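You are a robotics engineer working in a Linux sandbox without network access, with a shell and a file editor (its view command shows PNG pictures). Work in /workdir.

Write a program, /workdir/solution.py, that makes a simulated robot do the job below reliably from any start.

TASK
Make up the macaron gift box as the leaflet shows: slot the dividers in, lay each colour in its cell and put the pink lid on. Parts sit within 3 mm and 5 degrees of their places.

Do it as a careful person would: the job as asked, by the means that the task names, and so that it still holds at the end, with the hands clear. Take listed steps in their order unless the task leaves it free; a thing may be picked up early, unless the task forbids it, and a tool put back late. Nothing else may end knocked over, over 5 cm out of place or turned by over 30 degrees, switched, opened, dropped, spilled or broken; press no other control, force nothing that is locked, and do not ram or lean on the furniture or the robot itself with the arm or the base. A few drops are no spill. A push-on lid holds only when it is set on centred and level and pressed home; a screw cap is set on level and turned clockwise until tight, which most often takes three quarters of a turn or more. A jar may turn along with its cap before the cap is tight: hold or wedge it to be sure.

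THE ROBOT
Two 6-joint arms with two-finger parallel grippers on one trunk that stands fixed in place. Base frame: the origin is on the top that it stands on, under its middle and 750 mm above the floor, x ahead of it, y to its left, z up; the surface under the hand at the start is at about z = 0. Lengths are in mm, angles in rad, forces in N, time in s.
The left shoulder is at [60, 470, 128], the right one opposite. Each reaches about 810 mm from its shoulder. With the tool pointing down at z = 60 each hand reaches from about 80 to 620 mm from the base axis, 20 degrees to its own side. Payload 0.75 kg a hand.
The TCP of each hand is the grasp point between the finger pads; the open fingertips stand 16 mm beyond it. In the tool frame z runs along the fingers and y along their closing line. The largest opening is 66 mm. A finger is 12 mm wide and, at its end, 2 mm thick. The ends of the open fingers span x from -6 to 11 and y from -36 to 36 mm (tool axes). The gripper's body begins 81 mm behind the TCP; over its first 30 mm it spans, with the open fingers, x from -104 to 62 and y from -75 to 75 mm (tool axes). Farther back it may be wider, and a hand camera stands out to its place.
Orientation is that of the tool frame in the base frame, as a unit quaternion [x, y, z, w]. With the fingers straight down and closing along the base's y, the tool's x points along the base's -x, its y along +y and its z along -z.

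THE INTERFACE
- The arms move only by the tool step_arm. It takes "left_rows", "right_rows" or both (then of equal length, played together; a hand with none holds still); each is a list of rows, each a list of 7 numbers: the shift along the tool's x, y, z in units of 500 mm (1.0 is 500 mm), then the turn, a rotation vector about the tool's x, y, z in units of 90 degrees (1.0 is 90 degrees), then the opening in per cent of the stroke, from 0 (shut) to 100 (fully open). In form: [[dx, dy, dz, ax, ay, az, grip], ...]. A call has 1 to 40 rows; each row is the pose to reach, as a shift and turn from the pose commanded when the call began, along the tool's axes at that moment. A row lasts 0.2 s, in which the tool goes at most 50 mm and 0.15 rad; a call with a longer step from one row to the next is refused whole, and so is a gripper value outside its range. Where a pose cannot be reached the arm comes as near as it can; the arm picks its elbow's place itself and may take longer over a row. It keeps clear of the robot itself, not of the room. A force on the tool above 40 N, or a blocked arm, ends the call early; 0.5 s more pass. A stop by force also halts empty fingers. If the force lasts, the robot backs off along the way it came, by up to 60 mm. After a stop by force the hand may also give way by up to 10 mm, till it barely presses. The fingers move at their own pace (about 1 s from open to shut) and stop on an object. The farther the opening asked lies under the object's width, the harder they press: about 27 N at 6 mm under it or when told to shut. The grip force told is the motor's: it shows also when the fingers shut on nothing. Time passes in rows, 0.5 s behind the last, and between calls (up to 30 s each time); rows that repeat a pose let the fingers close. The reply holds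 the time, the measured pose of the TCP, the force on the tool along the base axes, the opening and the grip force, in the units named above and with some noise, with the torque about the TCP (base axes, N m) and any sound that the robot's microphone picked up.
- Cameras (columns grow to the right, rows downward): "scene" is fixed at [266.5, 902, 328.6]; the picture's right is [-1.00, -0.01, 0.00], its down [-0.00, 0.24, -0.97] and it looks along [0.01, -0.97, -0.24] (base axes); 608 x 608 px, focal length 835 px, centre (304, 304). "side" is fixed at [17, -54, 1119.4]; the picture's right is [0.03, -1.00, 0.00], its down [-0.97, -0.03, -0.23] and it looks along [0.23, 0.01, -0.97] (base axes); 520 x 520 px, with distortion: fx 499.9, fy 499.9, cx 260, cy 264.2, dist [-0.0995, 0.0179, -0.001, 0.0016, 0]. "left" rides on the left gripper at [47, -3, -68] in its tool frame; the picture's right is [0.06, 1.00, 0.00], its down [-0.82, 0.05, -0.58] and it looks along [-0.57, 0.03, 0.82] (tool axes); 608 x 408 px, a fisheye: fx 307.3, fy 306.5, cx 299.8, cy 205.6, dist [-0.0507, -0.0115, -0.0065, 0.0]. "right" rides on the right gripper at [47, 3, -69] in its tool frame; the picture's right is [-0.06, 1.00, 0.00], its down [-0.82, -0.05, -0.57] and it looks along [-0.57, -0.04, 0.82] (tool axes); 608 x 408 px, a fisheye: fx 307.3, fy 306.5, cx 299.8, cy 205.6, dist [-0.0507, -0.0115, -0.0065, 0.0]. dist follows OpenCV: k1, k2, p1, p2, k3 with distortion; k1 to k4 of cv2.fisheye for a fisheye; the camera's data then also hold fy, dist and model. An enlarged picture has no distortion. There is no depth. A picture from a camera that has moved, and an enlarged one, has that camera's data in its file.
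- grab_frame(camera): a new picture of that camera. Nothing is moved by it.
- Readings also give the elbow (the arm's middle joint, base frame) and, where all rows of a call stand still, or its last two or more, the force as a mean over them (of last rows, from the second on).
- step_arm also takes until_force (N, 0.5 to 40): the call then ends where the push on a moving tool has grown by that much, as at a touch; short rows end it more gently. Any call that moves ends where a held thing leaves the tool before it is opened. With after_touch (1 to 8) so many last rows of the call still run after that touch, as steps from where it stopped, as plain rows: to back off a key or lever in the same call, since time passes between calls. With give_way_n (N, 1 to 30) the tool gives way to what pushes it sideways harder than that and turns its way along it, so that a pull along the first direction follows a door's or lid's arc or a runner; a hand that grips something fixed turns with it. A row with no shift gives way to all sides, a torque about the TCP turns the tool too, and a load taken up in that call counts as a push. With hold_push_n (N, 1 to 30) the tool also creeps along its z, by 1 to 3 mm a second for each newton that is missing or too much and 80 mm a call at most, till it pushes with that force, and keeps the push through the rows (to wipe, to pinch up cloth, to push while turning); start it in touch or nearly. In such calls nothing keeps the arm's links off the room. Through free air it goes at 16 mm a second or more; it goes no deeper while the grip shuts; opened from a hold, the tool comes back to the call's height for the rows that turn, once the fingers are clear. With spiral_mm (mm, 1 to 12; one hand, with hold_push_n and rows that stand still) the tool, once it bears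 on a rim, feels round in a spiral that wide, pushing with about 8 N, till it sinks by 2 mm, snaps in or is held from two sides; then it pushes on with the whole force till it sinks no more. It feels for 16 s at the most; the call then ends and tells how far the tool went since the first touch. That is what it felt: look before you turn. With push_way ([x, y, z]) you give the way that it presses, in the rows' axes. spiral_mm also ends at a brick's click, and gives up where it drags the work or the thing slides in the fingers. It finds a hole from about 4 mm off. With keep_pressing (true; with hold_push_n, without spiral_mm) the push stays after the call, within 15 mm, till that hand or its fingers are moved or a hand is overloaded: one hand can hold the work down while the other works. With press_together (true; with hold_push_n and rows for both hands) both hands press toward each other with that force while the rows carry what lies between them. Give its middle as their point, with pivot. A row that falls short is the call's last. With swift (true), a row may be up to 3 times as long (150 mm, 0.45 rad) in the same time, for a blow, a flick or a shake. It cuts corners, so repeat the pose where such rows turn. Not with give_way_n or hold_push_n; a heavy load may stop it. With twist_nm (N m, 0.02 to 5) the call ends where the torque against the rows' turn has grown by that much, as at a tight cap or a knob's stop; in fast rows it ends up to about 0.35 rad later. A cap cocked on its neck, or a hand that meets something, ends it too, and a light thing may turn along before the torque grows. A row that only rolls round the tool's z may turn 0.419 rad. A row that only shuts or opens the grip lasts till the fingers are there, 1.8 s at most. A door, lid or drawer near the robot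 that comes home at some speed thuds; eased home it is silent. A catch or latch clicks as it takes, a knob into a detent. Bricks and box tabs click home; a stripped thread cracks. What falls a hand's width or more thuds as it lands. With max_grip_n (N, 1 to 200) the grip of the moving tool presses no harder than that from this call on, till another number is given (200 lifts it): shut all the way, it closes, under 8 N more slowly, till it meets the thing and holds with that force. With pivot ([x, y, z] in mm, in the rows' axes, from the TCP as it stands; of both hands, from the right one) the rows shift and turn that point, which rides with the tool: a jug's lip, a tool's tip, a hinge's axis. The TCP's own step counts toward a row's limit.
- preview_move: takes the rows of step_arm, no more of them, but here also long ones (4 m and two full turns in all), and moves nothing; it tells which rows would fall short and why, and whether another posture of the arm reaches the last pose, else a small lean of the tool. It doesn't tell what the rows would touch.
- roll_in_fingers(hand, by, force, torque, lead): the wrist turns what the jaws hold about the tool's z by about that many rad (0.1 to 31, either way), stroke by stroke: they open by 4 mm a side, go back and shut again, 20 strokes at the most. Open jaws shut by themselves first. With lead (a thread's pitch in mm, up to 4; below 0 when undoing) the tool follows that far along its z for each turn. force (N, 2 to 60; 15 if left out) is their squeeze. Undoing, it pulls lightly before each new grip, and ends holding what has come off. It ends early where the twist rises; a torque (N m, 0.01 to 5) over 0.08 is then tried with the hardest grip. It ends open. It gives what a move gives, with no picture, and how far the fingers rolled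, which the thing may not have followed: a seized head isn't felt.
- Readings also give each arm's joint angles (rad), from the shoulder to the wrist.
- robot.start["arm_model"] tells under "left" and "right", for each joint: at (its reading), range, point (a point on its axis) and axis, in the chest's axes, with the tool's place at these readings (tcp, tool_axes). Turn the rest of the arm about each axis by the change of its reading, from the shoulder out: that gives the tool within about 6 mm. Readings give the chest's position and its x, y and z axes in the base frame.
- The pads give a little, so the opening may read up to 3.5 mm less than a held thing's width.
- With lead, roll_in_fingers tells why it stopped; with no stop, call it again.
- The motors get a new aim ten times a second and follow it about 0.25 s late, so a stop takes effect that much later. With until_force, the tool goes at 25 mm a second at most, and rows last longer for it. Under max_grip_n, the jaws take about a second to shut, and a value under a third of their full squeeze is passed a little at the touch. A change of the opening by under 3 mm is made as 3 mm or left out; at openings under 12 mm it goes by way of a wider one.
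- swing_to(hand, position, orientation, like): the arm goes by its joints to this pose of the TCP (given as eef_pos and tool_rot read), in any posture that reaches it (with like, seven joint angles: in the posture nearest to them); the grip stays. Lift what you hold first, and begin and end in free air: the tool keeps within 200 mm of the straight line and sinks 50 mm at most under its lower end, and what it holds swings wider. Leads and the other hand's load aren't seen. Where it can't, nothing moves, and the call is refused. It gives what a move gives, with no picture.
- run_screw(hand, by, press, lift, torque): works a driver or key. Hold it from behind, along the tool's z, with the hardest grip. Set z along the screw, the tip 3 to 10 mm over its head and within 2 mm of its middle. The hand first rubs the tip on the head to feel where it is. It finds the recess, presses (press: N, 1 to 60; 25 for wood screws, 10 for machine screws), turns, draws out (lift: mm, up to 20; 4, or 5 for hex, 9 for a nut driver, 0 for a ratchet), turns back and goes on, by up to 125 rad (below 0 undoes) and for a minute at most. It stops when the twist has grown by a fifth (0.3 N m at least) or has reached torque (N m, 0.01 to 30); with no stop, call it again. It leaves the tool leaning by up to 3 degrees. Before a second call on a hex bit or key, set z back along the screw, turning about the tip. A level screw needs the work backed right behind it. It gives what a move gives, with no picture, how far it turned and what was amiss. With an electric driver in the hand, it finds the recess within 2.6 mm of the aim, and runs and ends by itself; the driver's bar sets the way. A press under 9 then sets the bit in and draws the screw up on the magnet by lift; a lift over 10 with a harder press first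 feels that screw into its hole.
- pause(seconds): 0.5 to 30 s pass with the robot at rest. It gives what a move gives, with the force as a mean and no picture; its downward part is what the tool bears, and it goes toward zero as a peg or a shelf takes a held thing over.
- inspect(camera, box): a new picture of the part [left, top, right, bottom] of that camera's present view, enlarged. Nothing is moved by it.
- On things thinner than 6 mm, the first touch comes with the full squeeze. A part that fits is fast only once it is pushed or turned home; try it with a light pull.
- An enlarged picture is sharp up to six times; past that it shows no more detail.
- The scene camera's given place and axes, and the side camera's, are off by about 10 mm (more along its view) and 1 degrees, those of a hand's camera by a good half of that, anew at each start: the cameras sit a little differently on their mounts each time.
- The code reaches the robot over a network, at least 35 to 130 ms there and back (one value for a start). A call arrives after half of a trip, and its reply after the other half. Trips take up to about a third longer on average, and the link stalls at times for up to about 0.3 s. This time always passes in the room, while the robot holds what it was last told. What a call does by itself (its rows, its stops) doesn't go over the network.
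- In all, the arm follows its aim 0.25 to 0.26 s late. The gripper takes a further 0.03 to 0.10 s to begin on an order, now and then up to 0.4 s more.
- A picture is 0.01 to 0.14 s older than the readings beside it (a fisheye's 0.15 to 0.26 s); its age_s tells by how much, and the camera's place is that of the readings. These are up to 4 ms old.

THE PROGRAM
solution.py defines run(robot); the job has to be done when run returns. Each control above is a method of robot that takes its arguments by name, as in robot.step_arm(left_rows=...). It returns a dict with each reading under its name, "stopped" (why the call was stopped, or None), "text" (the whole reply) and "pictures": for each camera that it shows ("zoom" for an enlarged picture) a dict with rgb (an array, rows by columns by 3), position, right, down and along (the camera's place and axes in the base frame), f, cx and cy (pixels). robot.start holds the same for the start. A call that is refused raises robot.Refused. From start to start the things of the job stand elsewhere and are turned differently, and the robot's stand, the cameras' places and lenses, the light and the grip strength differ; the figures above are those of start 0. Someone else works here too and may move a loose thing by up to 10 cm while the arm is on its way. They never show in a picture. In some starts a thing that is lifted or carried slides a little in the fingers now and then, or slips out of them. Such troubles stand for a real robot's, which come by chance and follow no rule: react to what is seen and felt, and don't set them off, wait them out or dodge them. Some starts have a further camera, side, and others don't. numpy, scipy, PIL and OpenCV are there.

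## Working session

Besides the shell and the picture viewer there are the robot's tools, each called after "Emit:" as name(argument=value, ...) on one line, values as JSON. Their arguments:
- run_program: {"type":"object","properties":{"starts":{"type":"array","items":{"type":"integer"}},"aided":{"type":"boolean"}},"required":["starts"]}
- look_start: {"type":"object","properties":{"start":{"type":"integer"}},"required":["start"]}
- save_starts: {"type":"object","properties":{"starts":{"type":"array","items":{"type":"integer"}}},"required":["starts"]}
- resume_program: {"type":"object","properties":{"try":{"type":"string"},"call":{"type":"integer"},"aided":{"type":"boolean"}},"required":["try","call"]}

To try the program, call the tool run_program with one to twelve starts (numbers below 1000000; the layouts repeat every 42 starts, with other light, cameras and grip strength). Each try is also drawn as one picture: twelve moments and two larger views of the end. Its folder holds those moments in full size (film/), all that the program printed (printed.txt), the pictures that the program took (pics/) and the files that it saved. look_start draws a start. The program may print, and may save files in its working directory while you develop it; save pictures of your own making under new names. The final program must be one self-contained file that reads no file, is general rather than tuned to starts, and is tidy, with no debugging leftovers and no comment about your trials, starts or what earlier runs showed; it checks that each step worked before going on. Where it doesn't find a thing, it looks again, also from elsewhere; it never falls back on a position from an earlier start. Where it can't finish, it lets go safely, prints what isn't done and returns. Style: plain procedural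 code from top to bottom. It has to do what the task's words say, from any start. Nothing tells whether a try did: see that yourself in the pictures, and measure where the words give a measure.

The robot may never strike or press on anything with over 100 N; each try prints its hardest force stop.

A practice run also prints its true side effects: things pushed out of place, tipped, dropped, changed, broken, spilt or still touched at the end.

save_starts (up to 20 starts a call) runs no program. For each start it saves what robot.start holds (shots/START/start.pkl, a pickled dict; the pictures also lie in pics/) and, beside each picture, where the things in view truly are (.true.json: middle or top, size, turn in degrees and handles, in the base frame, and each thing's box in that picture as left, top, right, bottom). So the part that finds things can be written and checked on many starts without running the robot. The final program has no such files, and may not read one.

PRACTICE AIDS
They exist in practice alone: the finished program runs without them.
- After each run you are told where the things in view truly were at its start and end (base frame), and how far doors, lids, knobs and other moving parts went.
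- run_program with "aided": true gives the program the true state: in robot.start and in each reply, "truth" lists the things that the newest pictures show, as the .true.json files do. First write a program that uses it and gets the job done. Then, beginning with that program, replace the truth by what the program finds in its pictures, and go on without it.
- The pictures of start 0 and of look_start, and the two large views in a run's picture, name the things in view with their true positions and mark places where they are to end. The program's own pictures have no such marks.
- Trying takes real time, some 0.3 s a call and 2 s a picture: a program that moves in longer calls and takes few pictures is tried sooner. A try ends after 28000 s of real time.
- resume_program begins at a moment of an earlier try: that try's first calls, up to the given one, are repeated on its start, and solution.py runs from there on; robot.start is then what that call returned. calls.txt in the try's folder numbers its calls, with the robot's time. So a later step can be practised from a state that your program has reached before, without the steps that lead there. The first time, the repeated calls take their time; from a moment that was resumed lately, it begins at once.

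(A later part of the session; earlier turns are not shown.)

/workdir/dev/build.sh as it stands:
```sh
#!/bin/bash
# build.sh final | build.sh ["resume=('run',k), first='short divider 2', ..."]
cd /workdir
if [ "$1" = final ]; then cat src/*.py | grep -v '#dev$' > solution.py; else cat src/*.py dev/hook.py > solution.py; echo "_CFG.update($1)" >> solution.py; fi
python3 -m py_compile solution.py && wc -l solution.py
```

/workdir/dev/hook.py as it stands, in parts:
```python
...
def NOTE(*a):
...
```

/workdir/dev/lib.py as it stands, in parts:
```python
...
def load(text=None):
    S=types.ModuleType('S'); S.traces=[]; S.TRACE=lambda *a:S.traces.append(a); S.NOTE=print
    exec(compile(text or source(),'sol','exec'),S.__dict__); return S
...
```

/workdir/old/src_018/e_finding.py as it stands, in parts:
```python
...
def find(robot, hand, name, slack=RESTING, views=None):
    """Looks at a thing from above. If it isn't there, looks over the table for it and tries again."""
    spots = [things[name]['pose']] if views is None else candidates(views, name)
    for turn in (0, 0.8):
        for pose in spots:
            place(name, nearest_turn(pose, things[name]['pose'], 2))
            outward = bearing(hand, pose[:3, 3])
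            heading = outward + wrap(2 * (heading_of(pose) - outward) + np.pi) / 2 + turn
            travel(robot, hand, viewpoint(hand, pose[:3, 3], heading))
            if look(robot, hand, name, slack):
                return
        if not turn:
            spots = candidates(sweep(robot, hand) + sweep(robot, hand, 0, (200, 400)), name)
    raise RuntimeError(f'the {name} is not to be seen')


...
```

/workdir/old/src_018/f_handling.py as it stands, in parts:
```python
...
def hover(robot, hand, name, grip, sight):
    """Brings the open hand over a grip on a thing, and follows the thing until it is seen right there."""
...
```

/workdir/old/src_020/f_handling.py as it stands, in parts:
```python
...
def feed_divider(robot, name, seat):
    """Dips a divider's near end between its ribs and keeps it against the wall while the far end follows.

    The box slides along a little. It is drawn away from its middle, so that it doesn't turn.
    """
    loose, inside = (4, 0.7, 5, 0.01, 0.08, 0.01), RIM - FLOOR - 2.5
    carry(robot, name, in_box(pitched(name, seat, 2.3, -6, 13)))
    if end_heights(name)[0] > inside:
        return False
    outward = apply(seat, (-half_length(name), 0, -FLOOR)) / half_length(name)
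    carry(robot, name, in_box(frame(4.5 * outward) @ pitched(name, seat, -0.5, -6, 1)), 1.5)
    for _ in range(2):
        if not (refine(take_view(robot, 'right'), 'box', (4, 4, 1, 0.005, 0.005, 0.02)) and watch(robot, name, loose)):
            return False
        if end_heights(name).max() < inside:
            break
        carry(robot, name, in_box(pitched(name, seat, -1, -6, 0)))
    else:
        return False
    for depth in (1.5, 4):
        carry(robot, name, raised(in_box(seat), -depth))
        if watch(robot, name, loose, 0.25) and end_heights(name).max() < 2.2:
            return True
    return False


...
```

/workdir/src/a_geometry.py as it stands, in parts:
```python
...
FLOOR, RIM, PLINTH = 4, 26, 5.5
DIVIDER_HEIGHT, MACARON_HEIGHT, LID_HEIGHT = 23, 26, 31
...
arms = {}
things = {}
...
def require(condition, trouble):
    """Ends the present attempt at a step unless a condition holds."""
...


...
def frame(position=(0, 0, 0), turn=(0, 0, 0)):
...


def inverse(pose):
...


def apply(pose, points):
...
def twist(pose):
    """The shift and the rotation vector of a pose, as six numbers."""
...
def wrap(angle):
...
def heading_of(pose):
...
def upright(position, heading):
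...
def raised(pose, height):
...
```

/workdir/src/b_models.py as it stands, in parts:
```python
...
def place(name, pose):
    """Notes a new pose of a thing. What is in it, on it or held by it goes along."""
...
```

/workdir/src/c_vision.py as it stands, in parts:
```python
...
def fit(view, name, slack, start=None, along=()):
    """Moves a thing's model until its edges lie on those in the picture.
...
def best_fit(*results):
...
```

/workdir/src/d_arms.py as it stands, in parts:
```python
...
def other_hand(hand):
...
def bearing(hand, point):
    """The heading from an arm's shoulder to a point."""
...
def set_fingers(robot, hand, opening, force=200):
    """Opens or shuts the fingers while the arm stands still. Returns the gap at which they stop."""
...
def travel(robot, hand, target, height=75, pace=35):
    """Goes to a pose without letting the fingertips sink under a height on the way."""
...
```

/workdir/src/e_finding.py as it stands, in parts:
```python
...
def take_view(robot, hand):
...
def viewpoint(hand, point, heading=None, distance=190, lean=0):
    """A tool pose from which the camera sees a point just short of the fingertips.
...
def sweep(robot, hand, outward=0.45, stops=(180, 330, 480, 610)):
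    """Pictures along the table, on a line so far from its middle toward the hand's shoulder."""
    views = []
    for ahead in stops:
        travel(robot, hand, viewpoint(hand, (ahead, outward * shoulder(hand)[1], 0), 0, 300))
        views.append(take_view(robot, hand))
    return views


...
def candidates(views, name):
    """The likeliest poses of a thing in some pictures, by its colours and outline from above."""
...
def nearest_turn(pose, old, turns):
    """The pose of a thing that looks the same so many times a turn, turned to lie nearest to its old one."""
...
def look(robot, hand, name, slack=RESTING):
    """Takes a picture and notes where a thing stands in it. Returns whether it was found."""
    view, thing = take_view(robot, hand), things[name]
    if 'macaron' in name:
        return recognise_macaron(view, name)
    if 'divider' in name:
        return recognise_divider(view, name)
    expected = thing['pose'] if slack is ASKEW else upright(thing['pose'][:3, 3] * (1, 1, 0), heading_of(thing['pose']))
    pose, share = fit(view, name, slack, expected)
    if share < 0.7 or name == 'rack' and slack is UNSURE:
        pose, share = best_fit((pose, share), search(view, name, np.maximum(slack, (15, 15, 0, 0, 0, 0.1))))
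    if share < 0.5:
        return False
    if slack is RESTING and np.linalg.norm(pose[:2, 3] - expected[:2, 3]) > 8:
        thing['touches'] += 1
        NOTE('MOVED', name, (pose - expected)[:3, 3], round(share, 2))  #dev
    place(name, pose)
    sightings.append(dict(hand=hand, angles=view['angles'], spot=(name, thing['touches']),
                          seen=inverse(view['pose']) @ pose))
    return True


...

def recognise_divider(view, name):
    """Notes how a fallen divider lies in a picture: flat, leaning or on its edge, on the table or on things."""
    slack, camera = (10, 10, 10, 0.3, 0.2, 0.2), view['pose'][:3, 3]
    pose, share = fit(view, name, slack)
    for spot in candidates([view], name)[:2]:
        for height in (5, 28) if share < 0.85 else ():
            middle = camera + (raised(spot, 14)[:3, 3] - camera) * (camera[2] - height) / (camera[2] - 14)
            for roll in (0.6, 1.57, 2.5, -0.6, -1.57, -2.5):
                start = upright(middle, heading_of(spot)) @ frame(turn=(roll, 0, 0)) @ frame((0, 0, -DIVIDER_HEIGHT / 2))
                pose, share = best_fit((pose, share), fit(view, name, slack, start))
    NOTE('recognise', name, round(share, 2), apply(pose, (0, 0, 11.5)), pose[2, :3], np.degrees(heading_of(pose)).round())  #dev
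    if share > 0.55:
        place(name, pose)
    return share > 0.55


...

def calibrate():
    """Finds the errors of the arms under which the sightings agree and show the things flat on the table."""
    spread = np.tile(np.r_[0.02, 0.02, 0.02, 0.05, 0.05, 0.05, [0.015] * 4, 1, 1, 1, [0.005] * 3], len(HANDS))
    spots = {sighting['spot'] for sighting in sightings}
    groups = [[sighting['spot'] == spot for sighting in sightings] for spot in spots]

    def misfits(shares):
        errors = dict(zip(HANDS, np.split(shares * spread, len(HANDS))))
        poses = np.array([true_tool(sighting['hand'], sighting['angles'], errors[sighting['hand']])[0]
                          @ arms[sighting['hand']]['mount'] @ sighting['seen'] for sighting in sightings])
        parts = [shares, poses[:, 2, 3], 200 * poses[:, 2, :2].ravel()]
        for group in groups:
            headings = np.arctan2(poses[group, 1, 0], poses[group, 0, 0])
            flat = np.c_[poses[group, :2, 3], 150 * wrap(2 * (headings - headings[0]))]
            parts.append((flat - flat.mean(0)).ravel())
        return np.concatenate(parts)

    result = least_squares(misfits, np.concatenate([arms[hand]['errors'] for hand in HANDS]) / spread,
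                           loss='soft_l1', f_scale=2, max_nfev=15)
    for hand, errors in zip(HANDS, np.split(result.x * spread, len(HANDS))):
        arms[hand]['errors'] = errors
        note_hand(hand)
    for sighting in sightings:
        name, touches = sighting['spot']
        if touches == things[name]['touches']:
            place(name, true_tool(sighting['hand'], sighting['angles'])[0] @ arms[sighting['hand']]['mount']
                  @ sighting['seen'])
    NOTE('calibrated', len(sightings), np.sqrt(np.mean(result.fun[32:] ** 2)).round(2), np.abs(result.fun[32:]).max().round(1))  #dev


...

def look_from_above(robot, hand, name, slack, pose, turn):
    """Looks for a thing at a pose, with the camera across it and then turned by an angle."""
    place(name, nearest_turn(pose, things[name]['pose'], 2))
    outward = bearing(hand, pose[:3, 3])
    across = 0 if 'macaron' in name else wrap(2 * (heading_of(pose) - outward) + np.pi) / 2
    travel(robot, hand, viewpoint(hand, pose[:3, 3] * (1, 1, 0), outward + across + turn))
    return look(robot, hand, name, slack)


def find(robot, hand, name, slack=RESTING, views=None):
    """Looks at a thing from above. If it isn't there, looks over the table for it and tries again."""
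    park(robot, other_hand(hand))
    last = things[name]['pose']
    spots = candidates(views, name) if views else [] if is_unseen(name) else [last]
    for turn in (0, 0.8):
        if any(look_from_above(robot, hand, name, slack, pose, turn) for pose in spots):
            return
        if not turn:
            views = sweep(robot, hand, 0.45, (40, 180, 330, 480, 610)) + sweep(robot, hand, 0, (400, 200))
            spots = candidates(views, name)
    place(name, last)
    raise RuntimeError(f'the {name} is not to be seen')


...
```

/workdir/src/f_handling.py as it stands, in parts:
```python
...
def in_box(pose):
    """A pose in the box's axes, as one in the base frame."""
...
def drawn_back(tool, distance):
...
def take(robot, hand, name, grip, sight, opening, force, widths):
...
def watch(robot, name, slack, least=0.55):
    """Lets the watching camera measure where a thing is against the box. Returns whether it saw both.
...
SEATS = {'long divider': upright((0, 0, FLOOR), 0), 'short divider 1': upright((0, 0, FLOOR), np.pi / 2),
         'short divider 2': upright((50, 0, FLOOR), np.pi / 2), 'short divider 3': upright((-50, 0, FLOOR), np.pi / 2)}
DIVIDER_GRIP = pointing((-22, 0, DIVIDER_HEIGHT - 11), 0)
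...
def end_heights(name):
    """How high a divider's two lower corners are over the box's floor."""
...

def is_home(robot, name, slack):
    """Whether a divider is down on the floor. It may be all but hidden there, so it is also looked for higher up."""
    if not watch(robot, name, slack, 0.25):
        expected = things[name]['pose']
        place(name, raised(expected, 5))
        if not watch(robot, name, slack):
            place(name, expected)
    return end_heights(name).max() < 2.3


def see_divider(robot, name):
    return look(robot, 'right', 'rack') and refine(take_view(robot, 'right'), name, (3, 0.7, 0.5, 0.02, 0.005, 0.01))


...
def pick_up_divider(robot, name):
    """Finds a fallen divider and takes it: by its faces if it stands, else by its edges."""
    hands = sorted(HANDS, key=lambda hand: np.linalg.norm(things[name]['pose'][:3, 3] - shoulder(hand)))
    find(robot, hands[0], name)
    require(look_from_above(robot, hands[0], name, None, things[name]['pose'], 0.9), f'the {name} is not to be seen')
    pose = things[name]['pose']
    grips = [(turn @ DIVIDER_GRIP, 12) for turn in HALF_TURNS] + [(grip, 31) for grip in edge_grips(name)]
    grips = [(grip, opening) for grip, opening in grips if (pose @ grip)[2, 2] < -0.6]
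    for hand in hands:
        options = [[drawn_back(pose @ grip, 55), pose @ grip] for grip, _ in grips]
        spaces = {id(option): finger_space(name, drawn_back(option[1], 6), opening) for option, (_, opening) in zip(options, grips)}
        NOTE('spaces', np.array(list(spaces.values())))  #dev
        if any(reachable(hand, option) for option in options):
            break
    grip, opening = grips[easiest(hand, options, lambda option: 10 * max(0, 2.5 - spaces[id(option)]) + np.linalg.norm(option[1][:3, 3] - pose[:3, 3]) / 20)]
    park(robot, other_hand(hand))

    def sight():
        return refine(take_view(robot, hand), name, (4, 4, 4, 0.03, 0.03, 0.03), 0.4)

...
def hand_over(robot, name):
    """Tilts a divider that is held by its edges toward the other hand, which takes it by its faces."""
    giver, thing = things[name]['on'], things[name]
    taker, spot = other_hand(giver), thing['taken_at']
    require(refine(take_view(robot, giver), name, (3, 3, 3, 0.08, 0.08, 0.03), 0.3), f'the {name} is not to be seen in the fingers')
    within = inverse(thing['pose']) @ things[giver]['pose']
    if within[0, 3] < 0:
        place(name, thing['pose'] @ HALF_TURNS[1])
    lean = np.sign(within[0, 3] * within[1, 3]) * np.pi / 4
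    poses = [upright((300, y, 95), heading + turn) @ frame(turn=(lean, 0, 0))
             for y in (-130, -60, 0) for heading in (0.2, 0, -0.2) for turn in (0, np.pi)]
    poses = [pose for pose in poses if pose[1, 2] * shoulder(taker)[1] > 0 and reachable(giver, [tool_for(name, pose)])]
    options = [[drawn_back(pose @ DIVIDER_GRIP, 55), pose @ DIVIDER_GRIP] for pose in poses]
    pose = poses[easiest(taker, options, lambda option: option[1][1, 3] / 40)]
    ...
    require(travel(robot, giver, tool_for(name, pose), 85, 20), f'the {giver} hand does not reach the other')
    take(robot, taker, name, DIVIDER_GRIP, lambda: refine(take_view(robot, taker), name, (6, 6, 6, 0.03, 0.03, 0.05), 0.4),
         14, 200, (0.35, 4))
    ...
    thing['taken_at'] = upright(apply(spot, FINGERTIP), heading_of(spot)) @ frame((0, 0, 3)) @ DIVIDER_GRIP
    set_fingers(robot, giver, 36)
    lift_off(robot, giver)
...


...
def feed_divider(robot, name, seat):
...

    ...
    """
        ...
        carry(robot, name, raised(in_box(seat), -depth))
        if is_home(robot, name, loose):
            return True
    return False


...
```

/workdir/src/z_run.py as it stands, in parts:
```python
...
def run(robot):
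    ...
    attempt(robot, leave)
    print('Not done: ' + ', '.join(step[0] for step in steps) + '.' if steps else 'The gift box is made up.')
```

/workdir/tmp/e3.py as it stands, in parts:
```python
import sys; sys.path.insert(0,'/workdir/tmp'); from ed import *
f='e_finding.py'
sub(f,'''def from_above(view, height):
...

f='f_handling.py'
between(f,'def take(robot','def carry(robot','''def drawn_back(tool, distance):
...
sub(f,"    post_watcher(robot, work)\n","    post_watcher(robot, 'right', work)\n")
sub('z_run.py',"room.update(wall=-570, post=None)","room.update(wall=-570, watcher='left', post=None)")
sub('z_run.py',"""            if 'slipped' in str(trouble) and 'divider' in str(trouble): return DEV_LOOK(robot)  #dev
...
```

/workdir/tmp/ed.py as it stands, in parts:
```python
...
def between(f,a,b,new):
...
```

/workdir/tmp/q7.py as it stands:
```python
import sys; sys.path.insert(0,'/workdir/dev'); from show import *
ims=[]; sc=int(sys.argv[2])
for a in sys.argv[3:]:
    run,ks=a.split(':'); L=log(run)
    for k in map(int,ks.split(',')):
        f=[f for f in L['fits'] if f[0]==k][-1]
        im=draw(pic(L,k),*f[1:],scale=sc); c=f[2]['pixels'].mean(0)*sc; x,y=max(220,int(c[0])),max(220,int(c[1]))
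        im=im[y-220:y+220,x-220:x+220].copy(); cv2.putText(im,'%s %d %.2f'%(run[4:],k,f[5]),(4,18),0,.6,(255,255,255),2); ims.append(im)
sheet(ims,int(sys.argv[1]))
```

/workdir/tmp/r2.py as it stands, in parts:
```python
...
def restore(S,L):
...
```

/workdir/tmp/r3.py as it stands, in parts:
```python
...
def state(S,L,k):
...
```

View /workdir/tmp/a.png

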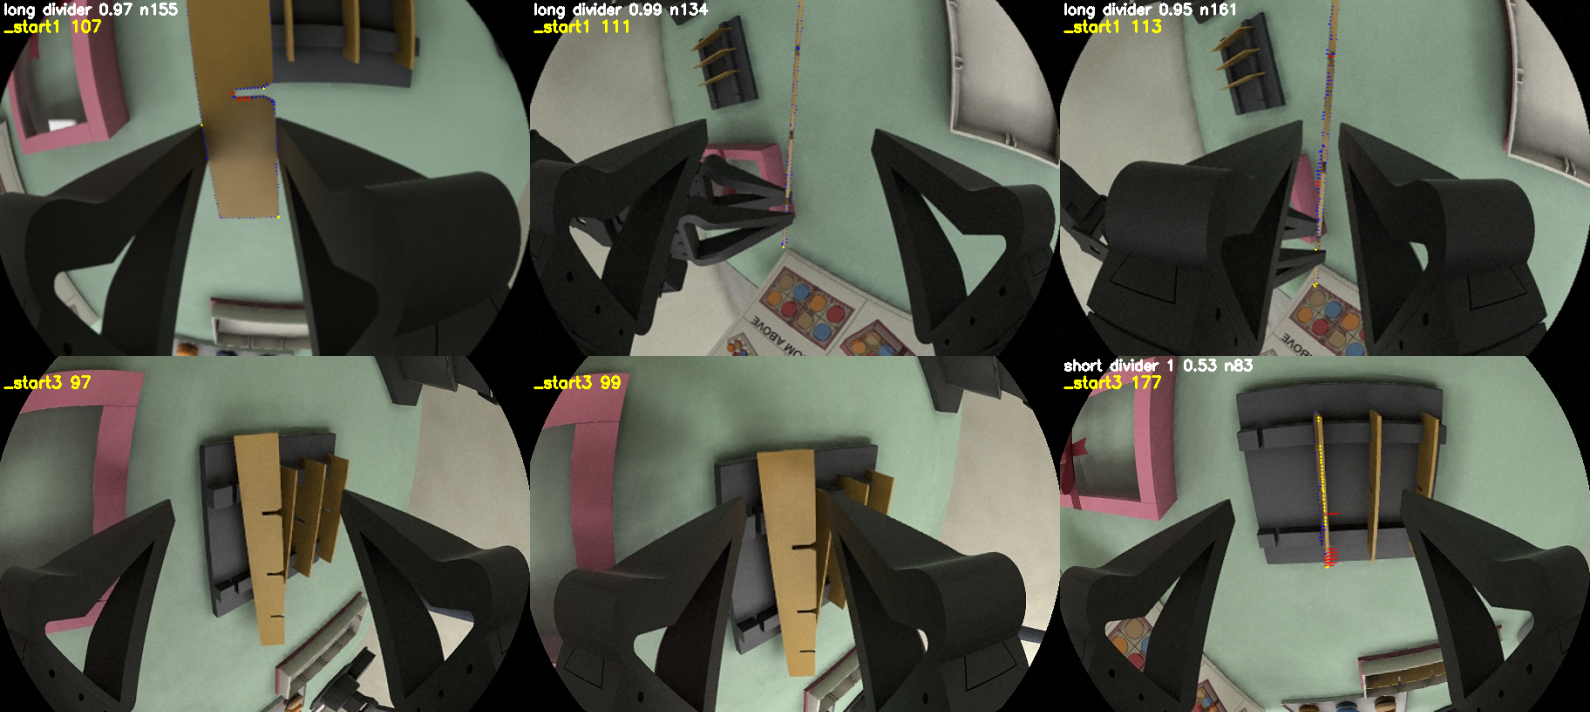

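```bash
cd /workdir && cat > tmp/e4.py <<'EOF'
import sys; sys.path.insert(0,'/workdir/tmp'); from ed import *
f='e_finding.py'
between(f,'def recognise_divider(','def calibrate(','''def recognise_divider(views, name):
    """Notes how a fallen divider lies in some pictures: flat, leaning or on its edge, on the table or on things."""
    camera, best = views[0]['pose'][:3, 3], (None, 0)
    starts = [things[name]['pose'], things['box']['pose'] @ SEATS[name]]
    for spot in candidates(views[:1], name)[:2]:
        for height in (8, 28):
            middle = camera + (raised(spot, 14)[:3, 3] - camera) * (camera[2] - height) / (camera[2] - 14)
            starts += [upright(middle, heading_of(spot)) @ frame(turn=(roll, 0, 0)) @ frame((0, 0, -DIVIDER_HEIGHT / 2))
                       for roll in (0, 0.8, -0.8, 1.57, -1.57, 2.4, -2.4)]
    for pose in starts:
        shares = []
        for view, slack in zip(views, ((10, 10, 10, 0.3, 0.2, 0.2), (2, 2, 2, 0.05, 0.02, 0.02))):
            pose, share = fit(view, name, slack, pose)
            shares.append(share * (apply(pose, things[name]['shape']['edges'])[..., 2].min() > -3.5))
        best = best_fit(best, (pose, np.mean(shares)))
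        DBG(pose, shares)  #dev
    if best[1] > 0.55:
        place(name, best[0])
        NOTE('recognise', name, round(best[1], 2), apply(best[0], (0, 0, 11.5)), best[0][2, :3], np.degrees(heading_of(best[0])).round())  #dev
    return best[1] > 0.55


def refine(view, name, slack, least=0.55):
    """Corrects a thing's pose from a picture that should show it. Returns whether it is about there."""
    pose, share = fit(view, name, slack)
    for shift in np.r_[np.diag(slack), -np.diag(slack)] if share <= least else ():
        other = fit(view, name, slack, things[name]['pose'] @ frame(shift[:3], shift[3:]))
        if other[1] > max(share, 0.55):
            pose, share = other
    NOTE('refine', view['hand'], name, round(share, 2), twist(inverse(things[name]['pose']) @ pose) * (1, 1, 1, 57.3, 57.3, 57.3))  #dev
    if share > least:
        place(name, pose)
    return share > least


''')
sub(f,'return recognise_divider(view, name)','return recognise_divider([view], name)')
f='f_handling.py'
between(f,'def is_home(','def see_divider(','')
sub(f,'''        if is_home(robot, name, loose):
''','''        watch(robot, name, loose, 0.25)
        if end_heights(name).max() < 2.3:
''')
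sub(f,'''    require(look_from_above(robot, hands[0], name, None, things[name]['pose'], 0.9), f'the {name} is not to be seen')
''','''    views = [take_view(robot, hands[0])]
    travel(robot, hands[0], viewpoint(hands[0], ...))
''')
between(f,"    views = [take_view(robot, hands[0])]","    pose = things[name]['pose']\n    grips = [(turn","""    views = [view_from_above(robot, hands[0], name, turn) for turn in (0, 1.2)]
    require(recognise_divider(views, name), f'the {name} is not to be seen')
""")
EOF
python3 tmp/e4.py; echo "def DBG(*a): pass" >> dev/hook.py; sed -i 's/S.NOTE=print/S.NOTE=print; S.DBG=lambda *a:None/' dev/lib.py
cat > tmp/t3.py <<'EOF'
import sys; sys.path.insert(0,'/workdir/tmp'); from r3 import *
for run,n,ks in (('023_start2','short divider 1',(162,164)),('023_start4','short divider 2',(222,224)),('023_start1','long divider',(92,94)),('023_start2','long divider',(94,96)),('023_start3','long divider',(91,93)),('023_start4','short divider 1',(153,155)),('023_start4','long divider',(89,91))):
    L=log(run); S=restore(load(),L); v2=state(S,L,ks[1]); v=state(S,L,ks[0]); R=[]
    S.DBG=lambda p,s:R.append((np.mean(s),np.array(s),S.apply(p,(0,0,11.5)),p[2,:3]))
    t=time.time(); print(run,ks); S.recognise_divider([v,v2],n)
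    seen=[]
    for r in sorted(R,key=lambda r:-r[0]):
        if not any(abs(r[3][2]-q[3][2])<.1 and np.linalg.norm(r[2]-q[2])<4 for q in seen): seen.append(r)
    for r in seen[:3]: print('    ',*r[1:])
    print('   t',round(time.time()-t))
L=log('023_start3'); S=restore(load(),L); v=state(S,L,177); n='short divider 1'
S.refine(v,n,(3, 0.7, 0.5, 0.02, 0.005, 0.01)); print(np.array([t[5] for t in S.traces]))
EOF
python3 tmp/t3.py; python3 tmp/q7.py 1 3 023_start3:177
```

```text
023_start2 (162, 164)
     [0.88 0.  ] [216.39   9.65  12.23] [0.02 0.04 1.  ]
     [0.86 0.  ] [216.86   8.26  12.59] [ 0.07 -0.66  0.74]
     [0.84 0.  ] [213.85   8.99  19.64] [ 0.14 -0.01 -0.99]
   t 4
023_start4 (222, 224)
     [0.88 0.  ] [264.75   2.8   16.03] [-0.05 -0.01 -1.  ]
     [0.81 0.  ] [265.29   2.86  14.5 ] [-0.02  0.02  1.  ]
     [0.79 0.  ] [260.95   3.63  27.92] [ 0.    0.62 -0.78]
   t 4
023_start1 (92, 94)
     [0.83 0.  ] [ 299.51 -352.74   16.5 ] [-0.   -1.   -0.05]
     [0.78 0.  ] [ 299.42 -352.36   16.07] [-0.   -0.86 -0.51]
     [0.72 0.  ] [ 299.35 -353.03   16.62] [0.   0.84 0.54]
   t 5
023_start2 (94, 96)
recognise long divider 0.97 [257.5    9.15  30.45] [-0.14 -0.01  0.99] -179.0
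     [0.98 0.97] [257.5    9.15  30.45] [-0.14 -0.01  0.99]
     [0.92 0.97] [258.89   9.14  30.51] [-0.11  0.01 -0.99]
     [0.87 0.91] [207.75   8.38  22.28] [0.1  0.02 1.  ]
   t 8
023_start3 (91, 93)
recognise long divider 0.99 [ 345.27 -259.     23.82] [-0.01 -0.75  0.66] 92.0
     [0.98 0.99] [ 345.27 -259.     23.82] [-0.01 -0.75  0.66]
     [0.92 0.9 ] [ 345.28 -258.97   23.83] [-0.01  0.75 -0.66]
     [0.81 0.79] [ 343.29 -257.48   30.02] [-0.03  0.34  0.94]
   t 7
023_start4 (153, 155)
recognise short divider 1 0.97 [ 178.69 -272.84   20.39] [0.03 0.15 0.99] 57.0
     [0.97 0.98] [ 178.69 -272.84   20.39] [0.03 0.15 0.99]
     [0.95 1.  ] [ 178.3  -272.73   18.78] [ 0.01 -0.15 -0.99]
     [0.88 0.87] [ 173.35 -267.57    9.62] [-0.01 -0.68 -0.74]
   t 5
023_start4 (89, 91)
recognise long divider 0.95 [ 197.85 -301.8    19.52] [-0.01  0.02  1.  ] 58.0
     [0.96 0.95] [ 197.85 -301.8    19.52] [-0.01  0.02  1.  ]
     [0.92 0.92] [ 198.56 -301.08   18.53] [-0.03 -0.02 -1.  ]
     [0.79 0.84] [ 198.7  -297.74   28.66] [-0.06 -0.39  0.92]
   t 9
refine right short divider 1 0.85 [-0.1   2.08  0.03  4.17 -0.01  0.52]
[0.53 0.52 0.63 0.53 0.85 0.52 0.53 0.51 0.52 0.51 0.51 0.52 0.5 ]
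```

View /workdir/tmp/a.png

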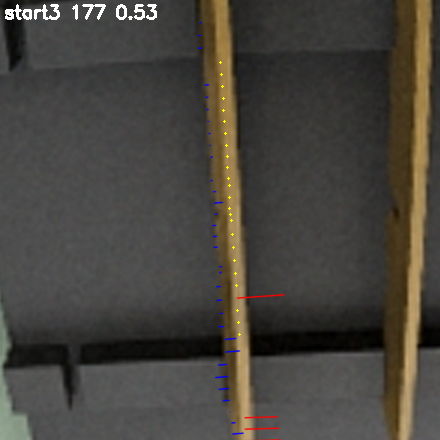

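```bash
cd /workdir && cat > tmp/e5.py <<'EOF'
import sys; sys.path.insert(0,'/workdir/tmp'); from ed import *
f='e_finding.py'
sub(f,'''            pose, share = fit(view, name, slack, pose)
            shares.append(''','''            place(view['hand'], view['pose'] @ inverse(arms[view['hand']]['mount']))
            pose, share = fit(view, name, slack, pose)
            shares.append(''')
sub(f,"(pose, np.mean(shares))","(pose, np.mean(shares) + 0.025 * pose[2, 2])")
between(f,'def look_from_above(','def find(','''def hover(robot, hand, name, turn):
    """Brings a camera over a thing: across it, and then turned by an angle."""
    pose = things[name]['pose']
    outward = bearing(hand, pose[:3, 3])
    across = 0 if 'macaron' in name else wrap(2 * (heading_of(pose) - outward) + np.pi) / 2
    travel(robot, hand, viewpoint(hand, pose[:3, 3] * (1, 1, 0), outward + across + turn))


''')
sub(f,'''        if any(look_from_above(robot, hand, name, slack, pose, turn) for pose in spots):
            return
''','''        for pose in spots:
            place(name, nearest_turn(pose, things[name]['pose'], 2))
            hover(robot, hand, name, turn)
            if look(robot, hand, name, slack):
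                return
''')
f='f_handling.py'
sub(f,"""    views = [view_from_above(robot, hands[0], name, turn) for turn in (0, 1.2)]
""","""    views = []
    for turn in (0, 1.2):
        hover(robot, hands[0], name, turn)
        views.append(take_view(robot, hands[0]))
""")
between(f,"    take(robot, taker, name, DIVIDER_GRIP","    set_fingers(robot, giver, 36)","""    travel(robot, taker, things[name]['pose'] @ frame((0, 60 * np.sign(lean), 0)) @ drawn_back(DIVIDER_GRIP, 100))
    require(refine(take_view(robot, taker), name, (8, 8, 8, 0.06, 0.06, 0.06)), f'the {name} is not to be seen')
    take(robot, taker, name, DIVIDER_GRIP, lambda: refine(take_view(robot, taker), name, (2, 3, 0.3, 0.02, 0.002, 0.02), 0.4),
         14, 200, (0.35, 4))
    arms[giver]['load'] = None
    thing['taken_at'] = raised(in_box(SEATS[name]), RIM - FLOOR) @ DIVIDER_GRIP
""")
sub(f,"    taker, spot = other_hand(giver), thing['taken_at']\n","    taker = other_hand(giver)\n")
EOF
python3 tmp/e5.py; sed -i "s/v2=state(S,L,ks\[1\]); v=state(S,L,ks\[0\])/v=state(S,L,ks[0]); v2=state(S,L,ks[1])/" tmp/t3.py; python3 tmp/t3.py
```

```text
023_start2 (162, 164)
recognise short divider 1 0.85 [215.93   9.73  12.16] [0.02 0.04 1.  ] 90.0
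     [0.88 0.78] [215.93   9.73  12.16] [0.02 0.04 1.  ]
     [0.84 0.59] [214.96   7.64  19.09] [ 0.14  0.01 -0.99]
     [0.78 0.53] [213.04   6.74  28.02] [ 0.   -0.01  1.  ]
   t 6
023_start4 (222, 224)
recognise short divider 2 0.75 [266.02   2.19  14.32] [-0.02  0.    1.  ] 89.0
     [0.81 0.63] [266.02   2.19  14.32] [-0.02  0.    1.  ]
     [0.88 0.55] [265.8    2.09  15.81] [-0.06  0.   -1.  ]
     [0.77 0.41] [259.41   1.24  33.28] [ 0.02 -0.62  0.79]
   t 6
023_start1 (92, 94)
recognise long divider 0.86 [ 299.12 -351.88   17.32] [-0.01 -1.   -0.06] 100.0
     [0.83 0.9 ] [ 299.12 -351.88   17.32] [-0.01 -1.   -0.06]
     [0.78 0.86] [ 298.57 -351.82   19.3 ] [-0.01 -0.91 -0.42]
     [0.77 0.84] [ 299.15 -351.9    17.2 ] [-0.01  1.    0.04]
   t 7
023_start2 (94, 96)
recognise long divider 1.01 [257.85   9.04  29.99] [-0.14 -0.01  0.99] -179.0
     [0.98 0.99] [257.85   9.04  29.99] [-0.14 -0.01  0.99]
     [0.92 0.96] [258.86   9.13  30.43] [-0.12  0.01 -0.99]
     [0.86 0.88] [259.26   8.44  29.1 ] [-0.12 -0.45 -0.88]
   t 8
023_start3 (91, 93)
recognise long divider 1.0 [ 345.27 -259.     23.82] [-0.01 -0.75  0.66] 92.0
     [0.98 0.99] [ 345.27 -259.     23.82] [-0.01 -0.75  0.66]
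     [0.92 0.9 ] [ 345.28 -258.97   23.83] [-0.01  0.75 -0.66]
     [0.81 0.79] [ 343.29 -257.48   30.02] [-0.03  0.34  0.94]
   t 8
023_start4 (153, 155)
recognise short divider 1 1.02 [ 178.34 -273.13   19.76] [0.01 0.15 0.99] 57.0
     [0.98 1.  ] [ 178.34 -273.13   19.76] [0.01 0.15 0.99]
     [0.95 1.  ] [ 178.3  -272.73   18.78] [ 0.01 -0.15 -0.99]
     [0.88 0.87] [ 173.35 -267.57    9.62] [-0.01 -0.68 -0.74]
   t 5
023_start4 (89, 91)
recognise long divider 1.0 [ 198.19 -301.61   18.69] [-0.01  0.02  1.  ] 58.0
     [0.97 0.97] [ 198.19 -301.61   18.69] [-0.01  0.02  1.  ]
     [0.92 0.95] [ 198.64 -301.08   18.15] [-0.03 -0.02 -1.  ]
     [0.81 0.85] [ 196.16 -299.52   34.76] [-0.03  0.38 -0.93]
   t 10
refine right short divider 1 0.85 [-0.1   2.08  0.03  4.17 -0.01  0.52]
[0.53 0.52 0.63 0.53 0.85 0.52 0.53 0.51 0.52 0.51 0.51 0.52 0.5 ]
```

```bash
cd /workdir && python3 - <<'EOF'
import sys; sys.path.insert(0,'/workdir/tmp'); from ed import *
sub('f_handling.py',"name, (4, 4, 4, 0.03, 0.03, 0.03), 0.4)","name, (3, 3, 1.5, 0.03, 0.01, 0.03), 0.4)")
sub('z_run.py',"""    print('Not done: '""","""    steps = steps[:1]  #dev
    print('Not done: '""")
EOF
cat > dev/rec.sh <<'EOF'
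#!/bin/bash
for d in /workdir/runs/$1*; do echo == $(basename $d); grep -E "PRACT|recognise (l|s)|TROUB|take (l|s).*div.* 2[0-9]\.|again|cut short.*None|no post|drag|Error|plan" $d/notes.txt | grep -v "slipped" | sed 's/ divider//' | cut -c1-150; done
EOF
chmod +x dev/rec.sh; sed -i "s/        NOTE('spaces', np.array(list(spaces.values())))  #dev/        NOTE('plan', hand, len(spaces), max(spaces.values(), default=None))  #dev/" src/f_handling.py
dev/build.sh "last='short divider 3', tries=4, drop=dict(names=['divider'], range=[(15,70),(70,300),(70,300),(300,440)])"
```

```text
1801 solution.py
```

Emit:
run_program(starts=[1,2,3,4])

```text
start 1: the program ran to its end; ended at 814 s after 422 calls; force stops 1, the hardest at 42 N; side effects: none; picture: runs/024_start1/film.png
truly, at the start (base frame, mm): gift box middle [445.0, -43.0, 13.0], turned 111.0 degrees; long divider middle [316.0, -350.0, 20.0], turned -80.0 degrees; short divider middle [221.0, -367.0, 20.0], turned -80.0 degrees; short divider middle [253.0, -362.0, 20.0], turned -80.0 degrees; short divider middle [284.0, -356.0, 20.0], turned -80.0 degrees; red macaron middle [303.0, 245.0, 17.0], turned -95.0 degrees; orange macaron middle [370.0, 167.0, 17.0], turned -58.0 degrees; blue macaron middle [237.0, 324.0, 17.0], turned -21.0 degrees; beige macaron middle [225.0, 178.0, 17.0], turned 16.0 degrees; blue macaron middle [298.0, 173.0, 17.0], turned -84.0 degrees; beige macaron middle [309.0, 318.0, 17.0], turned -47.0 degrees; red macaron middle [376.0, 240.0, 17.0], turned -10.0 degrees; orange macaron middle [231.0, 251.0, 17.0], turned 27.0 degrees; gift box lid middle [450.0, -351.0, 26.0], turned -80.0 degrees; square tray middle [303.0, 245.0, 6.0], turned -95.0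 degrees; black macaron middle [382.0, 312.0, 17.0], turned -95.0 degrees
truly, at the end (base frame, mm): gift box middle [215.0, 7.0, 13.0], turned 177.0 degrees; long divider middle [214.0, 7.0, 16.0], turned -3.0 degrees; short divider middle [165.0, 10.0, 16.0], turned 86.0 degrees; short divider middle [264.0, 4.0, 16.0], turned -93.0 degrees; short divider middle [214.0, 7.0, 16.0], turned -93.0 degrees; red macaron middle [303.0, 245.0, 17.0], turned -95.0 degrees; orange macaron middle [370.0, 167.0, 17.0], turned -58.0 degrees; blue macaron middle [237.0, 324.0, 17.0], turned -21.0 degrees; beige macaron middle [225.0, 178.0, 17.0], turned 16.0 degrees; blue macaron middle [298.0, 173.0, 17.0], turned -84.0 degrees; beige macaron middle [309.0, 318.0, 17.0], turned -47.0 degrees; red macaron middle [376.0, 240.0, 17.0], turned -10.0 degrees; orange macaron middle [231.0, 251.0, 17.0], turned 27.0 degrees; gift box lid middle [450.0, -351.0, 26.0], turned -80.0 degrees; divider rack middle [269.0, -358.0, 8.0], turned -80.0 degrees; black macaron middle [382.0, 312.0, 17.0], turned -95.0 degrees
Trouble: the long divider slipped out of the fingers.
Trouble: the short divider 1 slipped out of the fingers.
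Trouble: the short divider 2 slipped out of the fingers.
Trouble: the short divider 3 slipped out of the fingers.
The gift box is made up.

start 2: the program ran to its end; ended at 346 s after 128 calls; force stops 0; side effects: none; picture: runs/024_start2/film.png
truly, at the start (base frame, mm): gift box middle [344.0, -16.0, 13.0], turned 180.0 degrees; long divider middle [315.0, -219.0, 20.0], turned -67.0 degrees; short divider middle [227.0, -256.0, 20.0], turned -67.0 degrees; short divider middle [256.0, -243.0, 20.0], turned -67.0 degrees; short divider middle [286.0, -231.0, 20.0], turned -67.0 degrees; red macaron middle [279.0, 275.0, 17.0], turned -76.0 degrees; orange macaron middle [367.0, 222.0, 17.0], turned -39.0 degrees; blue macaron middle [191.0, 328.0, 17.0], turned -2.0 degrees; beige macaron middle [225.0, 187.0, 17.0], turned 35.0 degrees; blue macaron middle [296.0, 204.0, 17.0], turned -65.0 degrees; beige macaron middle [261.0, 346.0, 17.0], turned -28.0 degrees; red macaron middle [350.0, 293.0, 17.0], turned 9.0 degrees; orange macaron middle [208.0, 258.0, 17.0], turned 46.0 degrees; gift box lid middle [479.0, -381.0, 26.0], turned -108.0 degrees; square tray middle [279.0, 275.0, 6.0], turned -76.0 degrees; black macaron middle [332.0, 363.0, 17.0], turned -76.0 degrees
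truly, at the end (base frame, mm): gift box middle [214.0, 9.0, 13.0], turned -180.0 degrees; long divider middle [324.0, -188.0, 11.0], turned -60.0 degrees; short divider middle [227.0, -255.0, 20.0], turned -67.0 degrees; short divider middle [256.0, -243.0, 20.0], turned -67.0 degrees; short divider middle [286.0, -231.0, 20.0], turned -67.0 degrees; red macaron middle [279.0, 275.0, 17.0], turned -76.0 degrees; orange macaron middle [367.0, 222.0, 17.0], turned -39.0 degrees; blue macaron middle [191.0, 328.0, 17.0], turned -2.0 degrees; beige macaron middle [225.0, 187.0, 17.0], turned 35.0 degrees; blue macaron middle [296.0, 204.0, 17.0], turned -65.0 degrees; beige macaron middle [261.0, 346.0, 17.0], turned -28.0 degrees; red macaron middle [350.0, 293.0, 17.0], turned 9.0 degrees; orange macaron middle [208.0, 258.0, 17.0], turned 46.0 degrees; gift box lid middle [479.0, -381.0, 26.0], turned -108.0 degrees; black macaron middle [332.0, 363.0, 17.0], turned -76.0 degrees; square tray middle [279.0, 275.0, 6.0], turned -76.0 degrees
Trouble: the long divider is no longer where it was.
Trouble: the long divider is no longer where it was.
Trouble: the long divider slipped out of the fingers.
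Trouble: the left hand does not reach its work.
Not done: the long divider.

start 3: the program ran to its end; ended at 669 s after 329 calls; force stops 0; side effects: none; picture: runs/024_start3/film.png
truly, at the start (base frame, mm): gift box middle [332.0, -12.0, 13.0], turned -162.0 degrees; long divider middle [363.0, -288.0, 20.0], turned -96.0 degrees; short divider middle [267.0, -278.0, 20.0], turned -96.0 degrees; short divider middle [299.0, -281.0, 20.0], turned -96.0 degrees; short divider middle [331.0, -285.0, 20.0], turned -96.0 degrees; red macaron middle [349.0, 223.0, 17.0], turned -85.0 degrees; orange macaron middle [428.0, 156.0, 17.0], turned -48.0 degrees; blue macaron middle [270.0, 289.0, 17.0], turned -11.0 degrees; beige macaron middle [282.0, 144.0, 17.0], turned 26.0 degrees; blue macaron middle [355.0, 150.0, 17.0], turned -74.0 degrees; beige macaron middle [342.0, 295.0, 17.0], turned -37.0 degrees; red macaron middle [421.0, 229.0, 17.0], turned 0.0 degrees; orange macaron middle [276.0, 216.0, 17.0], turned 37.0 degrees; gift box lid middle [524.0, -379.0, 26.0], turned 161.0 degrees; square tray middle [349.0, 223.0, 6.0], turned -85.0 degrees; black macaron middle [415.0, 302.0, 17.0], turned -85.0 degrees
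truly, at the end (base frame, mm): gift box middle [216.0, 7.0, 13.0], turned -179.0 degrees; long divider middle [215.0, 7.0, 16.0], turned 0.0 degrees; short divider middle [166.0, 7.0, 16.0], turned -89.0 degrees; short divider middle [266.0, 8.0, 16.0], turned -89.0 degrees; short divider middle [216.0, 7.0, 16.0], turned -89.0 degrees; red macaron middle [349.0, 223.0, 17.0], turned -85.0 degrees; orange macaron middle [428.0, 156.0, 17.0], turned -48.0 degrees; blue macaron middle [270.0, 289.0, 17.0], turned -11.0 degrees; beige macaron middle [282.0, 144.0, 17.0], turned 26.0 degrees; blue macaron middle [355.0, 150.0, 17.0], turned -74.0 degrees; beige macaron middle [342.0, 295.0, 17.0], turned -37.0 degrees; red macaron middle [421.0, 229.0, 17.0], turned 0.0 degrees; orange macaron middle [276.0, 216.0, 17.0], turned 37.0 degrees; gift box lid middle [524.0, -379.0, 26.0], turned 161.0 degrees; divider rack middle [316.0, -283.0, 8.0], turned -97.0 degrees; black macaron middle [415.0, 302.0, 17.0], turned -85.0 degrees
Trouble: the long divider slipped out of the fingers.
Trouble: the short divider 1 slipped out of the fingers.
Trouble: the short divider 2 slipped out of the fingers.
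Trouble: the short divider 3 slipped out of the fingers.
The gift box is made up.

start 4: the program ran to its end; ended at 742 s after 357 calls; force stops 0; side effects: none; picture: runs/024_start4/film.png
truly, at the start (base frame, mm): gift box middle [266.0, -76.0, 13.0], turned 4.0 degrees; long divider middle [195.0, -304.0, 20.0], turned -123.0 degrees; short divider middle [114.0, -252.0, 20.0], turned -123.0 degrees; short divider middle [141.0, -269.0, 20.0], turned -123.0 degrees; short divider middle [168.0, -287.0, 20.0], turned -123.0 degrees; red macaron middle [188.0, 229.0, 17.0], turned -95.0 degrees; orange macaron middle [254.0, 150.0, 17.0], turned -58.0 degrees; blue macaron middle [122.0, 309.0, 17.0], turned -21.0 degrees; beige macaron middle [109.0, 163.0, 17.0], turned 16.0 degrees; blue macaron middle [181.0, 157.0, 17.0], turned -84.0 degrees; beige macaron middle [195.0, 302.0, 17.0], turned -47.0 degrees; red macaron middle [261.0, 222.0, 17.0], turned -10.0 degrees; orange macaron middle [116.0, 236.0, 17.0], turned 27.0 degrees; gift box lid middle [433.0, -368.0, 26.0], turned -108.0 degrees; black macaron middle [268.0, 295.0, 17.0], turned -95.0 degrees; square tray middle [188.0, 229.0, 6.0], turned -95.0 degrees
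truly, at the end (base frame, mm): gift box middle [215.0, 12.0, 13.0], turned -1.0 degrees; long divider middle [215.0, 11.0, 16.0], turned -1.0 degrees; short divider middle [165.0, 12.0, 16.0], turned -91.0 degrees; short divider middle [265.0, 11.0, 16.0], turned -90.0 degrees; short divider middle [214.0, 12.0, 16.0], turned -90.0 degrees; red macaron middle [188.0, 229.0, 17.0], turned -95.0 degrees; orange macaron middle [254.0, 150.0, 17.0], turned -58.0 degrees; blue macaron middle [122.0, 309.0, 17.0], turned -21.0 degrees; beige macaron middle [109.0, 163.0, 17.0], turned 16.0 degrees; blue macaron middle [181.0, 157.0, 17.0], turned -84.0 degrees; beige macaron middle [195.0, 302.0, 17.0], turned -47.0 degrees; red macaron middle [261.0, 222.0, 17.0], turned -10.0 degrees; orange macaron middle [116.0, 236.0, 17.0], turned 27.0 degrees; gift box lid middle [433.0, -368.0, 26.0], turned -108.0 degrees; black macaron middle [268.0, 295.0, 17.0], turned -95.0 degrees; divider rack middle [155.0, -279.0, 8.0], turned -123.0 degrees
Trouble: the box is no longer where it was.
Trouble: the long divider slipped out of the fingers.
Trouble: the short divider 1 slipped out of the fingers.
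Trouble: the left hand does not reach its work.
Trouble: the short divider 2 slipped out of the fingers.
Trouble: the short divider 3 slipped out of the fingers.
The gift box is made up.
```

```bash
cd /workdir && dev/rec.sh 024; grep -E "cut short" runs/024*/notes.txt | grep -v "left the tool" | cut -c1-200; sed -n '/box move/,/PRACT/p' runs/024_start2/notes.txt | cut -c1-130
```

```text
== 024_start1
[87] PRACTICE DROP long
[95] recognise long 0.8 [ 297.38 -351.99   16.39] [-0.   -1.   -0.04] 100.0
[99] recognise long 0.88 [ 297.2  -351.38   18.2 ] [-0.01 -1.   -0.05] 99.0
[99] plan right 36 17.958657301940846
[108] take long 22.4 [-0.48  0.04 -1.62]
[173] PRACTICE DROP short 1
[182] recognise short 1 0.99 [ 261.83 -171.72   15.16] [-0.01  0.22  0.98] 7.0
[186] recognise short 1 1.0 [ 261.75 -170.71   10.03] [0.02 0.08 1.  ] 6.0
[186] plan right 2 16.155447359176467
[234] PRACTICE DROP short 2
[243] recognise short 2 1.02 [ 248.15 -360.76   18.23] [-0.02 -0.01  1.  ] 99.0
[247] recognise short 2 0.99 [ 247.86 -359.91   17.32] [-0.03  0.02  1.  ] 99.0
[247] plan right 2 8.454699654271653
[303] PRACTICE DROP short 3
[311] recognise short 3 0.91 [ 225.76 -360.87   18.34] [0.04 1.   0.05] 103.0
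[315] recognise short 3 0.92 [ 225.99 -360.06   18.01] [-0.01  1.    0.06] 102.0
[315] plan right 12 3.884323843061523
[327] take short 3 22.6 [ 0.03 -2.74  3.52]
[373] again [19.64 21.51]
[385] again [19.32 20.76]
[397] again [18.46 19.98]
== 024_start2
[76] TROUBLE the long is no longer where it was 
[91] TROUBLE the long is no longer where it was 
[114] PRACTICE DROP long
[122] recognise long 0.97 [ 317.14 -184.84   15.36] [-0.06 -0.41  0.91] 119.0
[126] recognise long 0.97 [ 318.5  -185.96    9.71] [-0.    0.41 -0.91] 120.0
[126] plan right 0 None
[126] plan left 0 None
[126] TROUBLE the left hand does not reach its work 
== 024_start3
[82] PRACTICE DROP long
[90] recognise long 1.02 [ 353.38 -255.3    26.2 ] [-0.02  0.01  1.  ] 94.0
[94] recognise long 1.01 [ 353.52 -254.8    26.83] [-0.01  0.01  1.  ] 94.0
[94] plan right 2 10.328260075349192
[138] PRACTICE DROP short 1
[147] recognise short 1 1.02 [ 331.68 -286.89   18.71] [-0.01  0.01  1.  ] 84.0
[151] recognise short 1 1.0 [ 331.73 -286.28   19.03] [-0.    0.02  1.  ] 83.0
[151] plan right 2 9.242200877426008
[205] PRACTICE DROP short 2
[215] recognise short 2 0.85 [264.83   9.51  13.97] [0.05 0.02 1.  ] 91.0
[219] recognise short 2 0.82 [265.13   8.92  14.11] [ 0.12 -0.06  0.99] 91.0
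[219] plan left 2 10.52546175552996
[272] PRACTICE DROP short 3
[281] recognise short 3 1.0 [ 256.45 -251.72   26.3 ] [ 0.14 -0.02  0.99] 84.0
[285] recognise short 3 1.0 [ 257.74 -250.83   25.17] [ 0.12 -0.02  0.99] 84.0
[285] plan right 2 20.24237506650718
== 024_start4
[52] TROUBLE the box is no longer where it was 
[99] PRACTICE DROP long
[108] recognise long 1.0 [ 196.78 -303.63   18.9 ] [-0.01  0.01  1.  ] 57.0
[112] recognise long 1.0 [ 196.71 -303.09   20.8 ] [ 0.   -0.03  1.  ] 57.0
[112] plan right 2 10.942178846517503
[166] PRACTICE DROP short 1
[174] recognise short 1 1.02 [ 116.83 -251.34   24.43] [-0.02 -0.06  1.  ] 57.0
[178] recognise short 1 0.93 [ 192.61 -174.07   19.69] [-0.14 -0.03 -0.99] 69.0
[178] plan right 0 None
[178] plan left 0 None
[178] TROUBLE the left hand does not reach its work 
[182] recognise short 1 1.02 [ 193.77 -175.23   14.49] [-0.09  0.02  1.  ] 69.0
[186] recognise short 1 1.01 [ 193.09 -174.23   15.31] [-0.12  0.02  0.99] 69.0
[186] plan right 2 18.41202655832275
[238] PRACTICE DROP short 2
[247] recognise short 2 0.92 [269.36   3.55  15.83] [-0.07  0.05  1.  ] 92.0
[251] recognise short 2 0.82 [266.97   3.55  15.39] [-0.08  0.02  1.  ] 90.0
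[251] plan left 2 12.641538289680781
[305] PRACTICE DROP short 3
[312] recognise short 3 0.98 [162.18 -39.08  36.06] [0.03 0.   1.  ] 85.0
[316] recognise short 3 0.92 [161.25 -37.48  35.27] [0.02 0.01 1.  ] 84.0
[316] plan left 2 17.51645533500212
runs/024_start1/notes.txt:[326] cut short right stopped in row 3 (right hand): the force on the tool passed its limit at 42 N (the readings are from after the stop); the commanded pose is now the meas
[49] box move right [339.78 -15.1   -0.57] [210.  10.   0.] 0.0 534.649417843132
[58] take box 1.9 [-0.54 -0.7  -0.11]
[60] carry [-2.47  0.29 -3.09 -0.49  0.12  0.04] 1.9
[61] carry [ 0.02  0.39  1.89  0.06 -0.21 -0.15] 1.9
[73] refine right long divider 0.98 [ 0.41  0.85  0.03  0.02 -0.02 -0.07]
[76] refine right long divider 0.49 [-0.98  0.01  0.05  0.47  0.03  0.15]
[76] TROUBLE the long divider is no longer where it was 
[91] refine right long divider 0.55 [-0.96 -1.5   0.23 -0.16  0.01  0.13]
[91] TROUBLE the long divider is no longer where it was 
[105] refine right long divider 0.97 [ 1.53  0.57  0.07  0.45 -0.02 -0.11]
[108] refine right long divider 0.98 [-0.62 -0.58 -0.02 -0.49  0.03 -0.04]
[112] take long divider 0.8 [0.34 0.06 1.05]
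[114] PRACTICE DROP long divider
```

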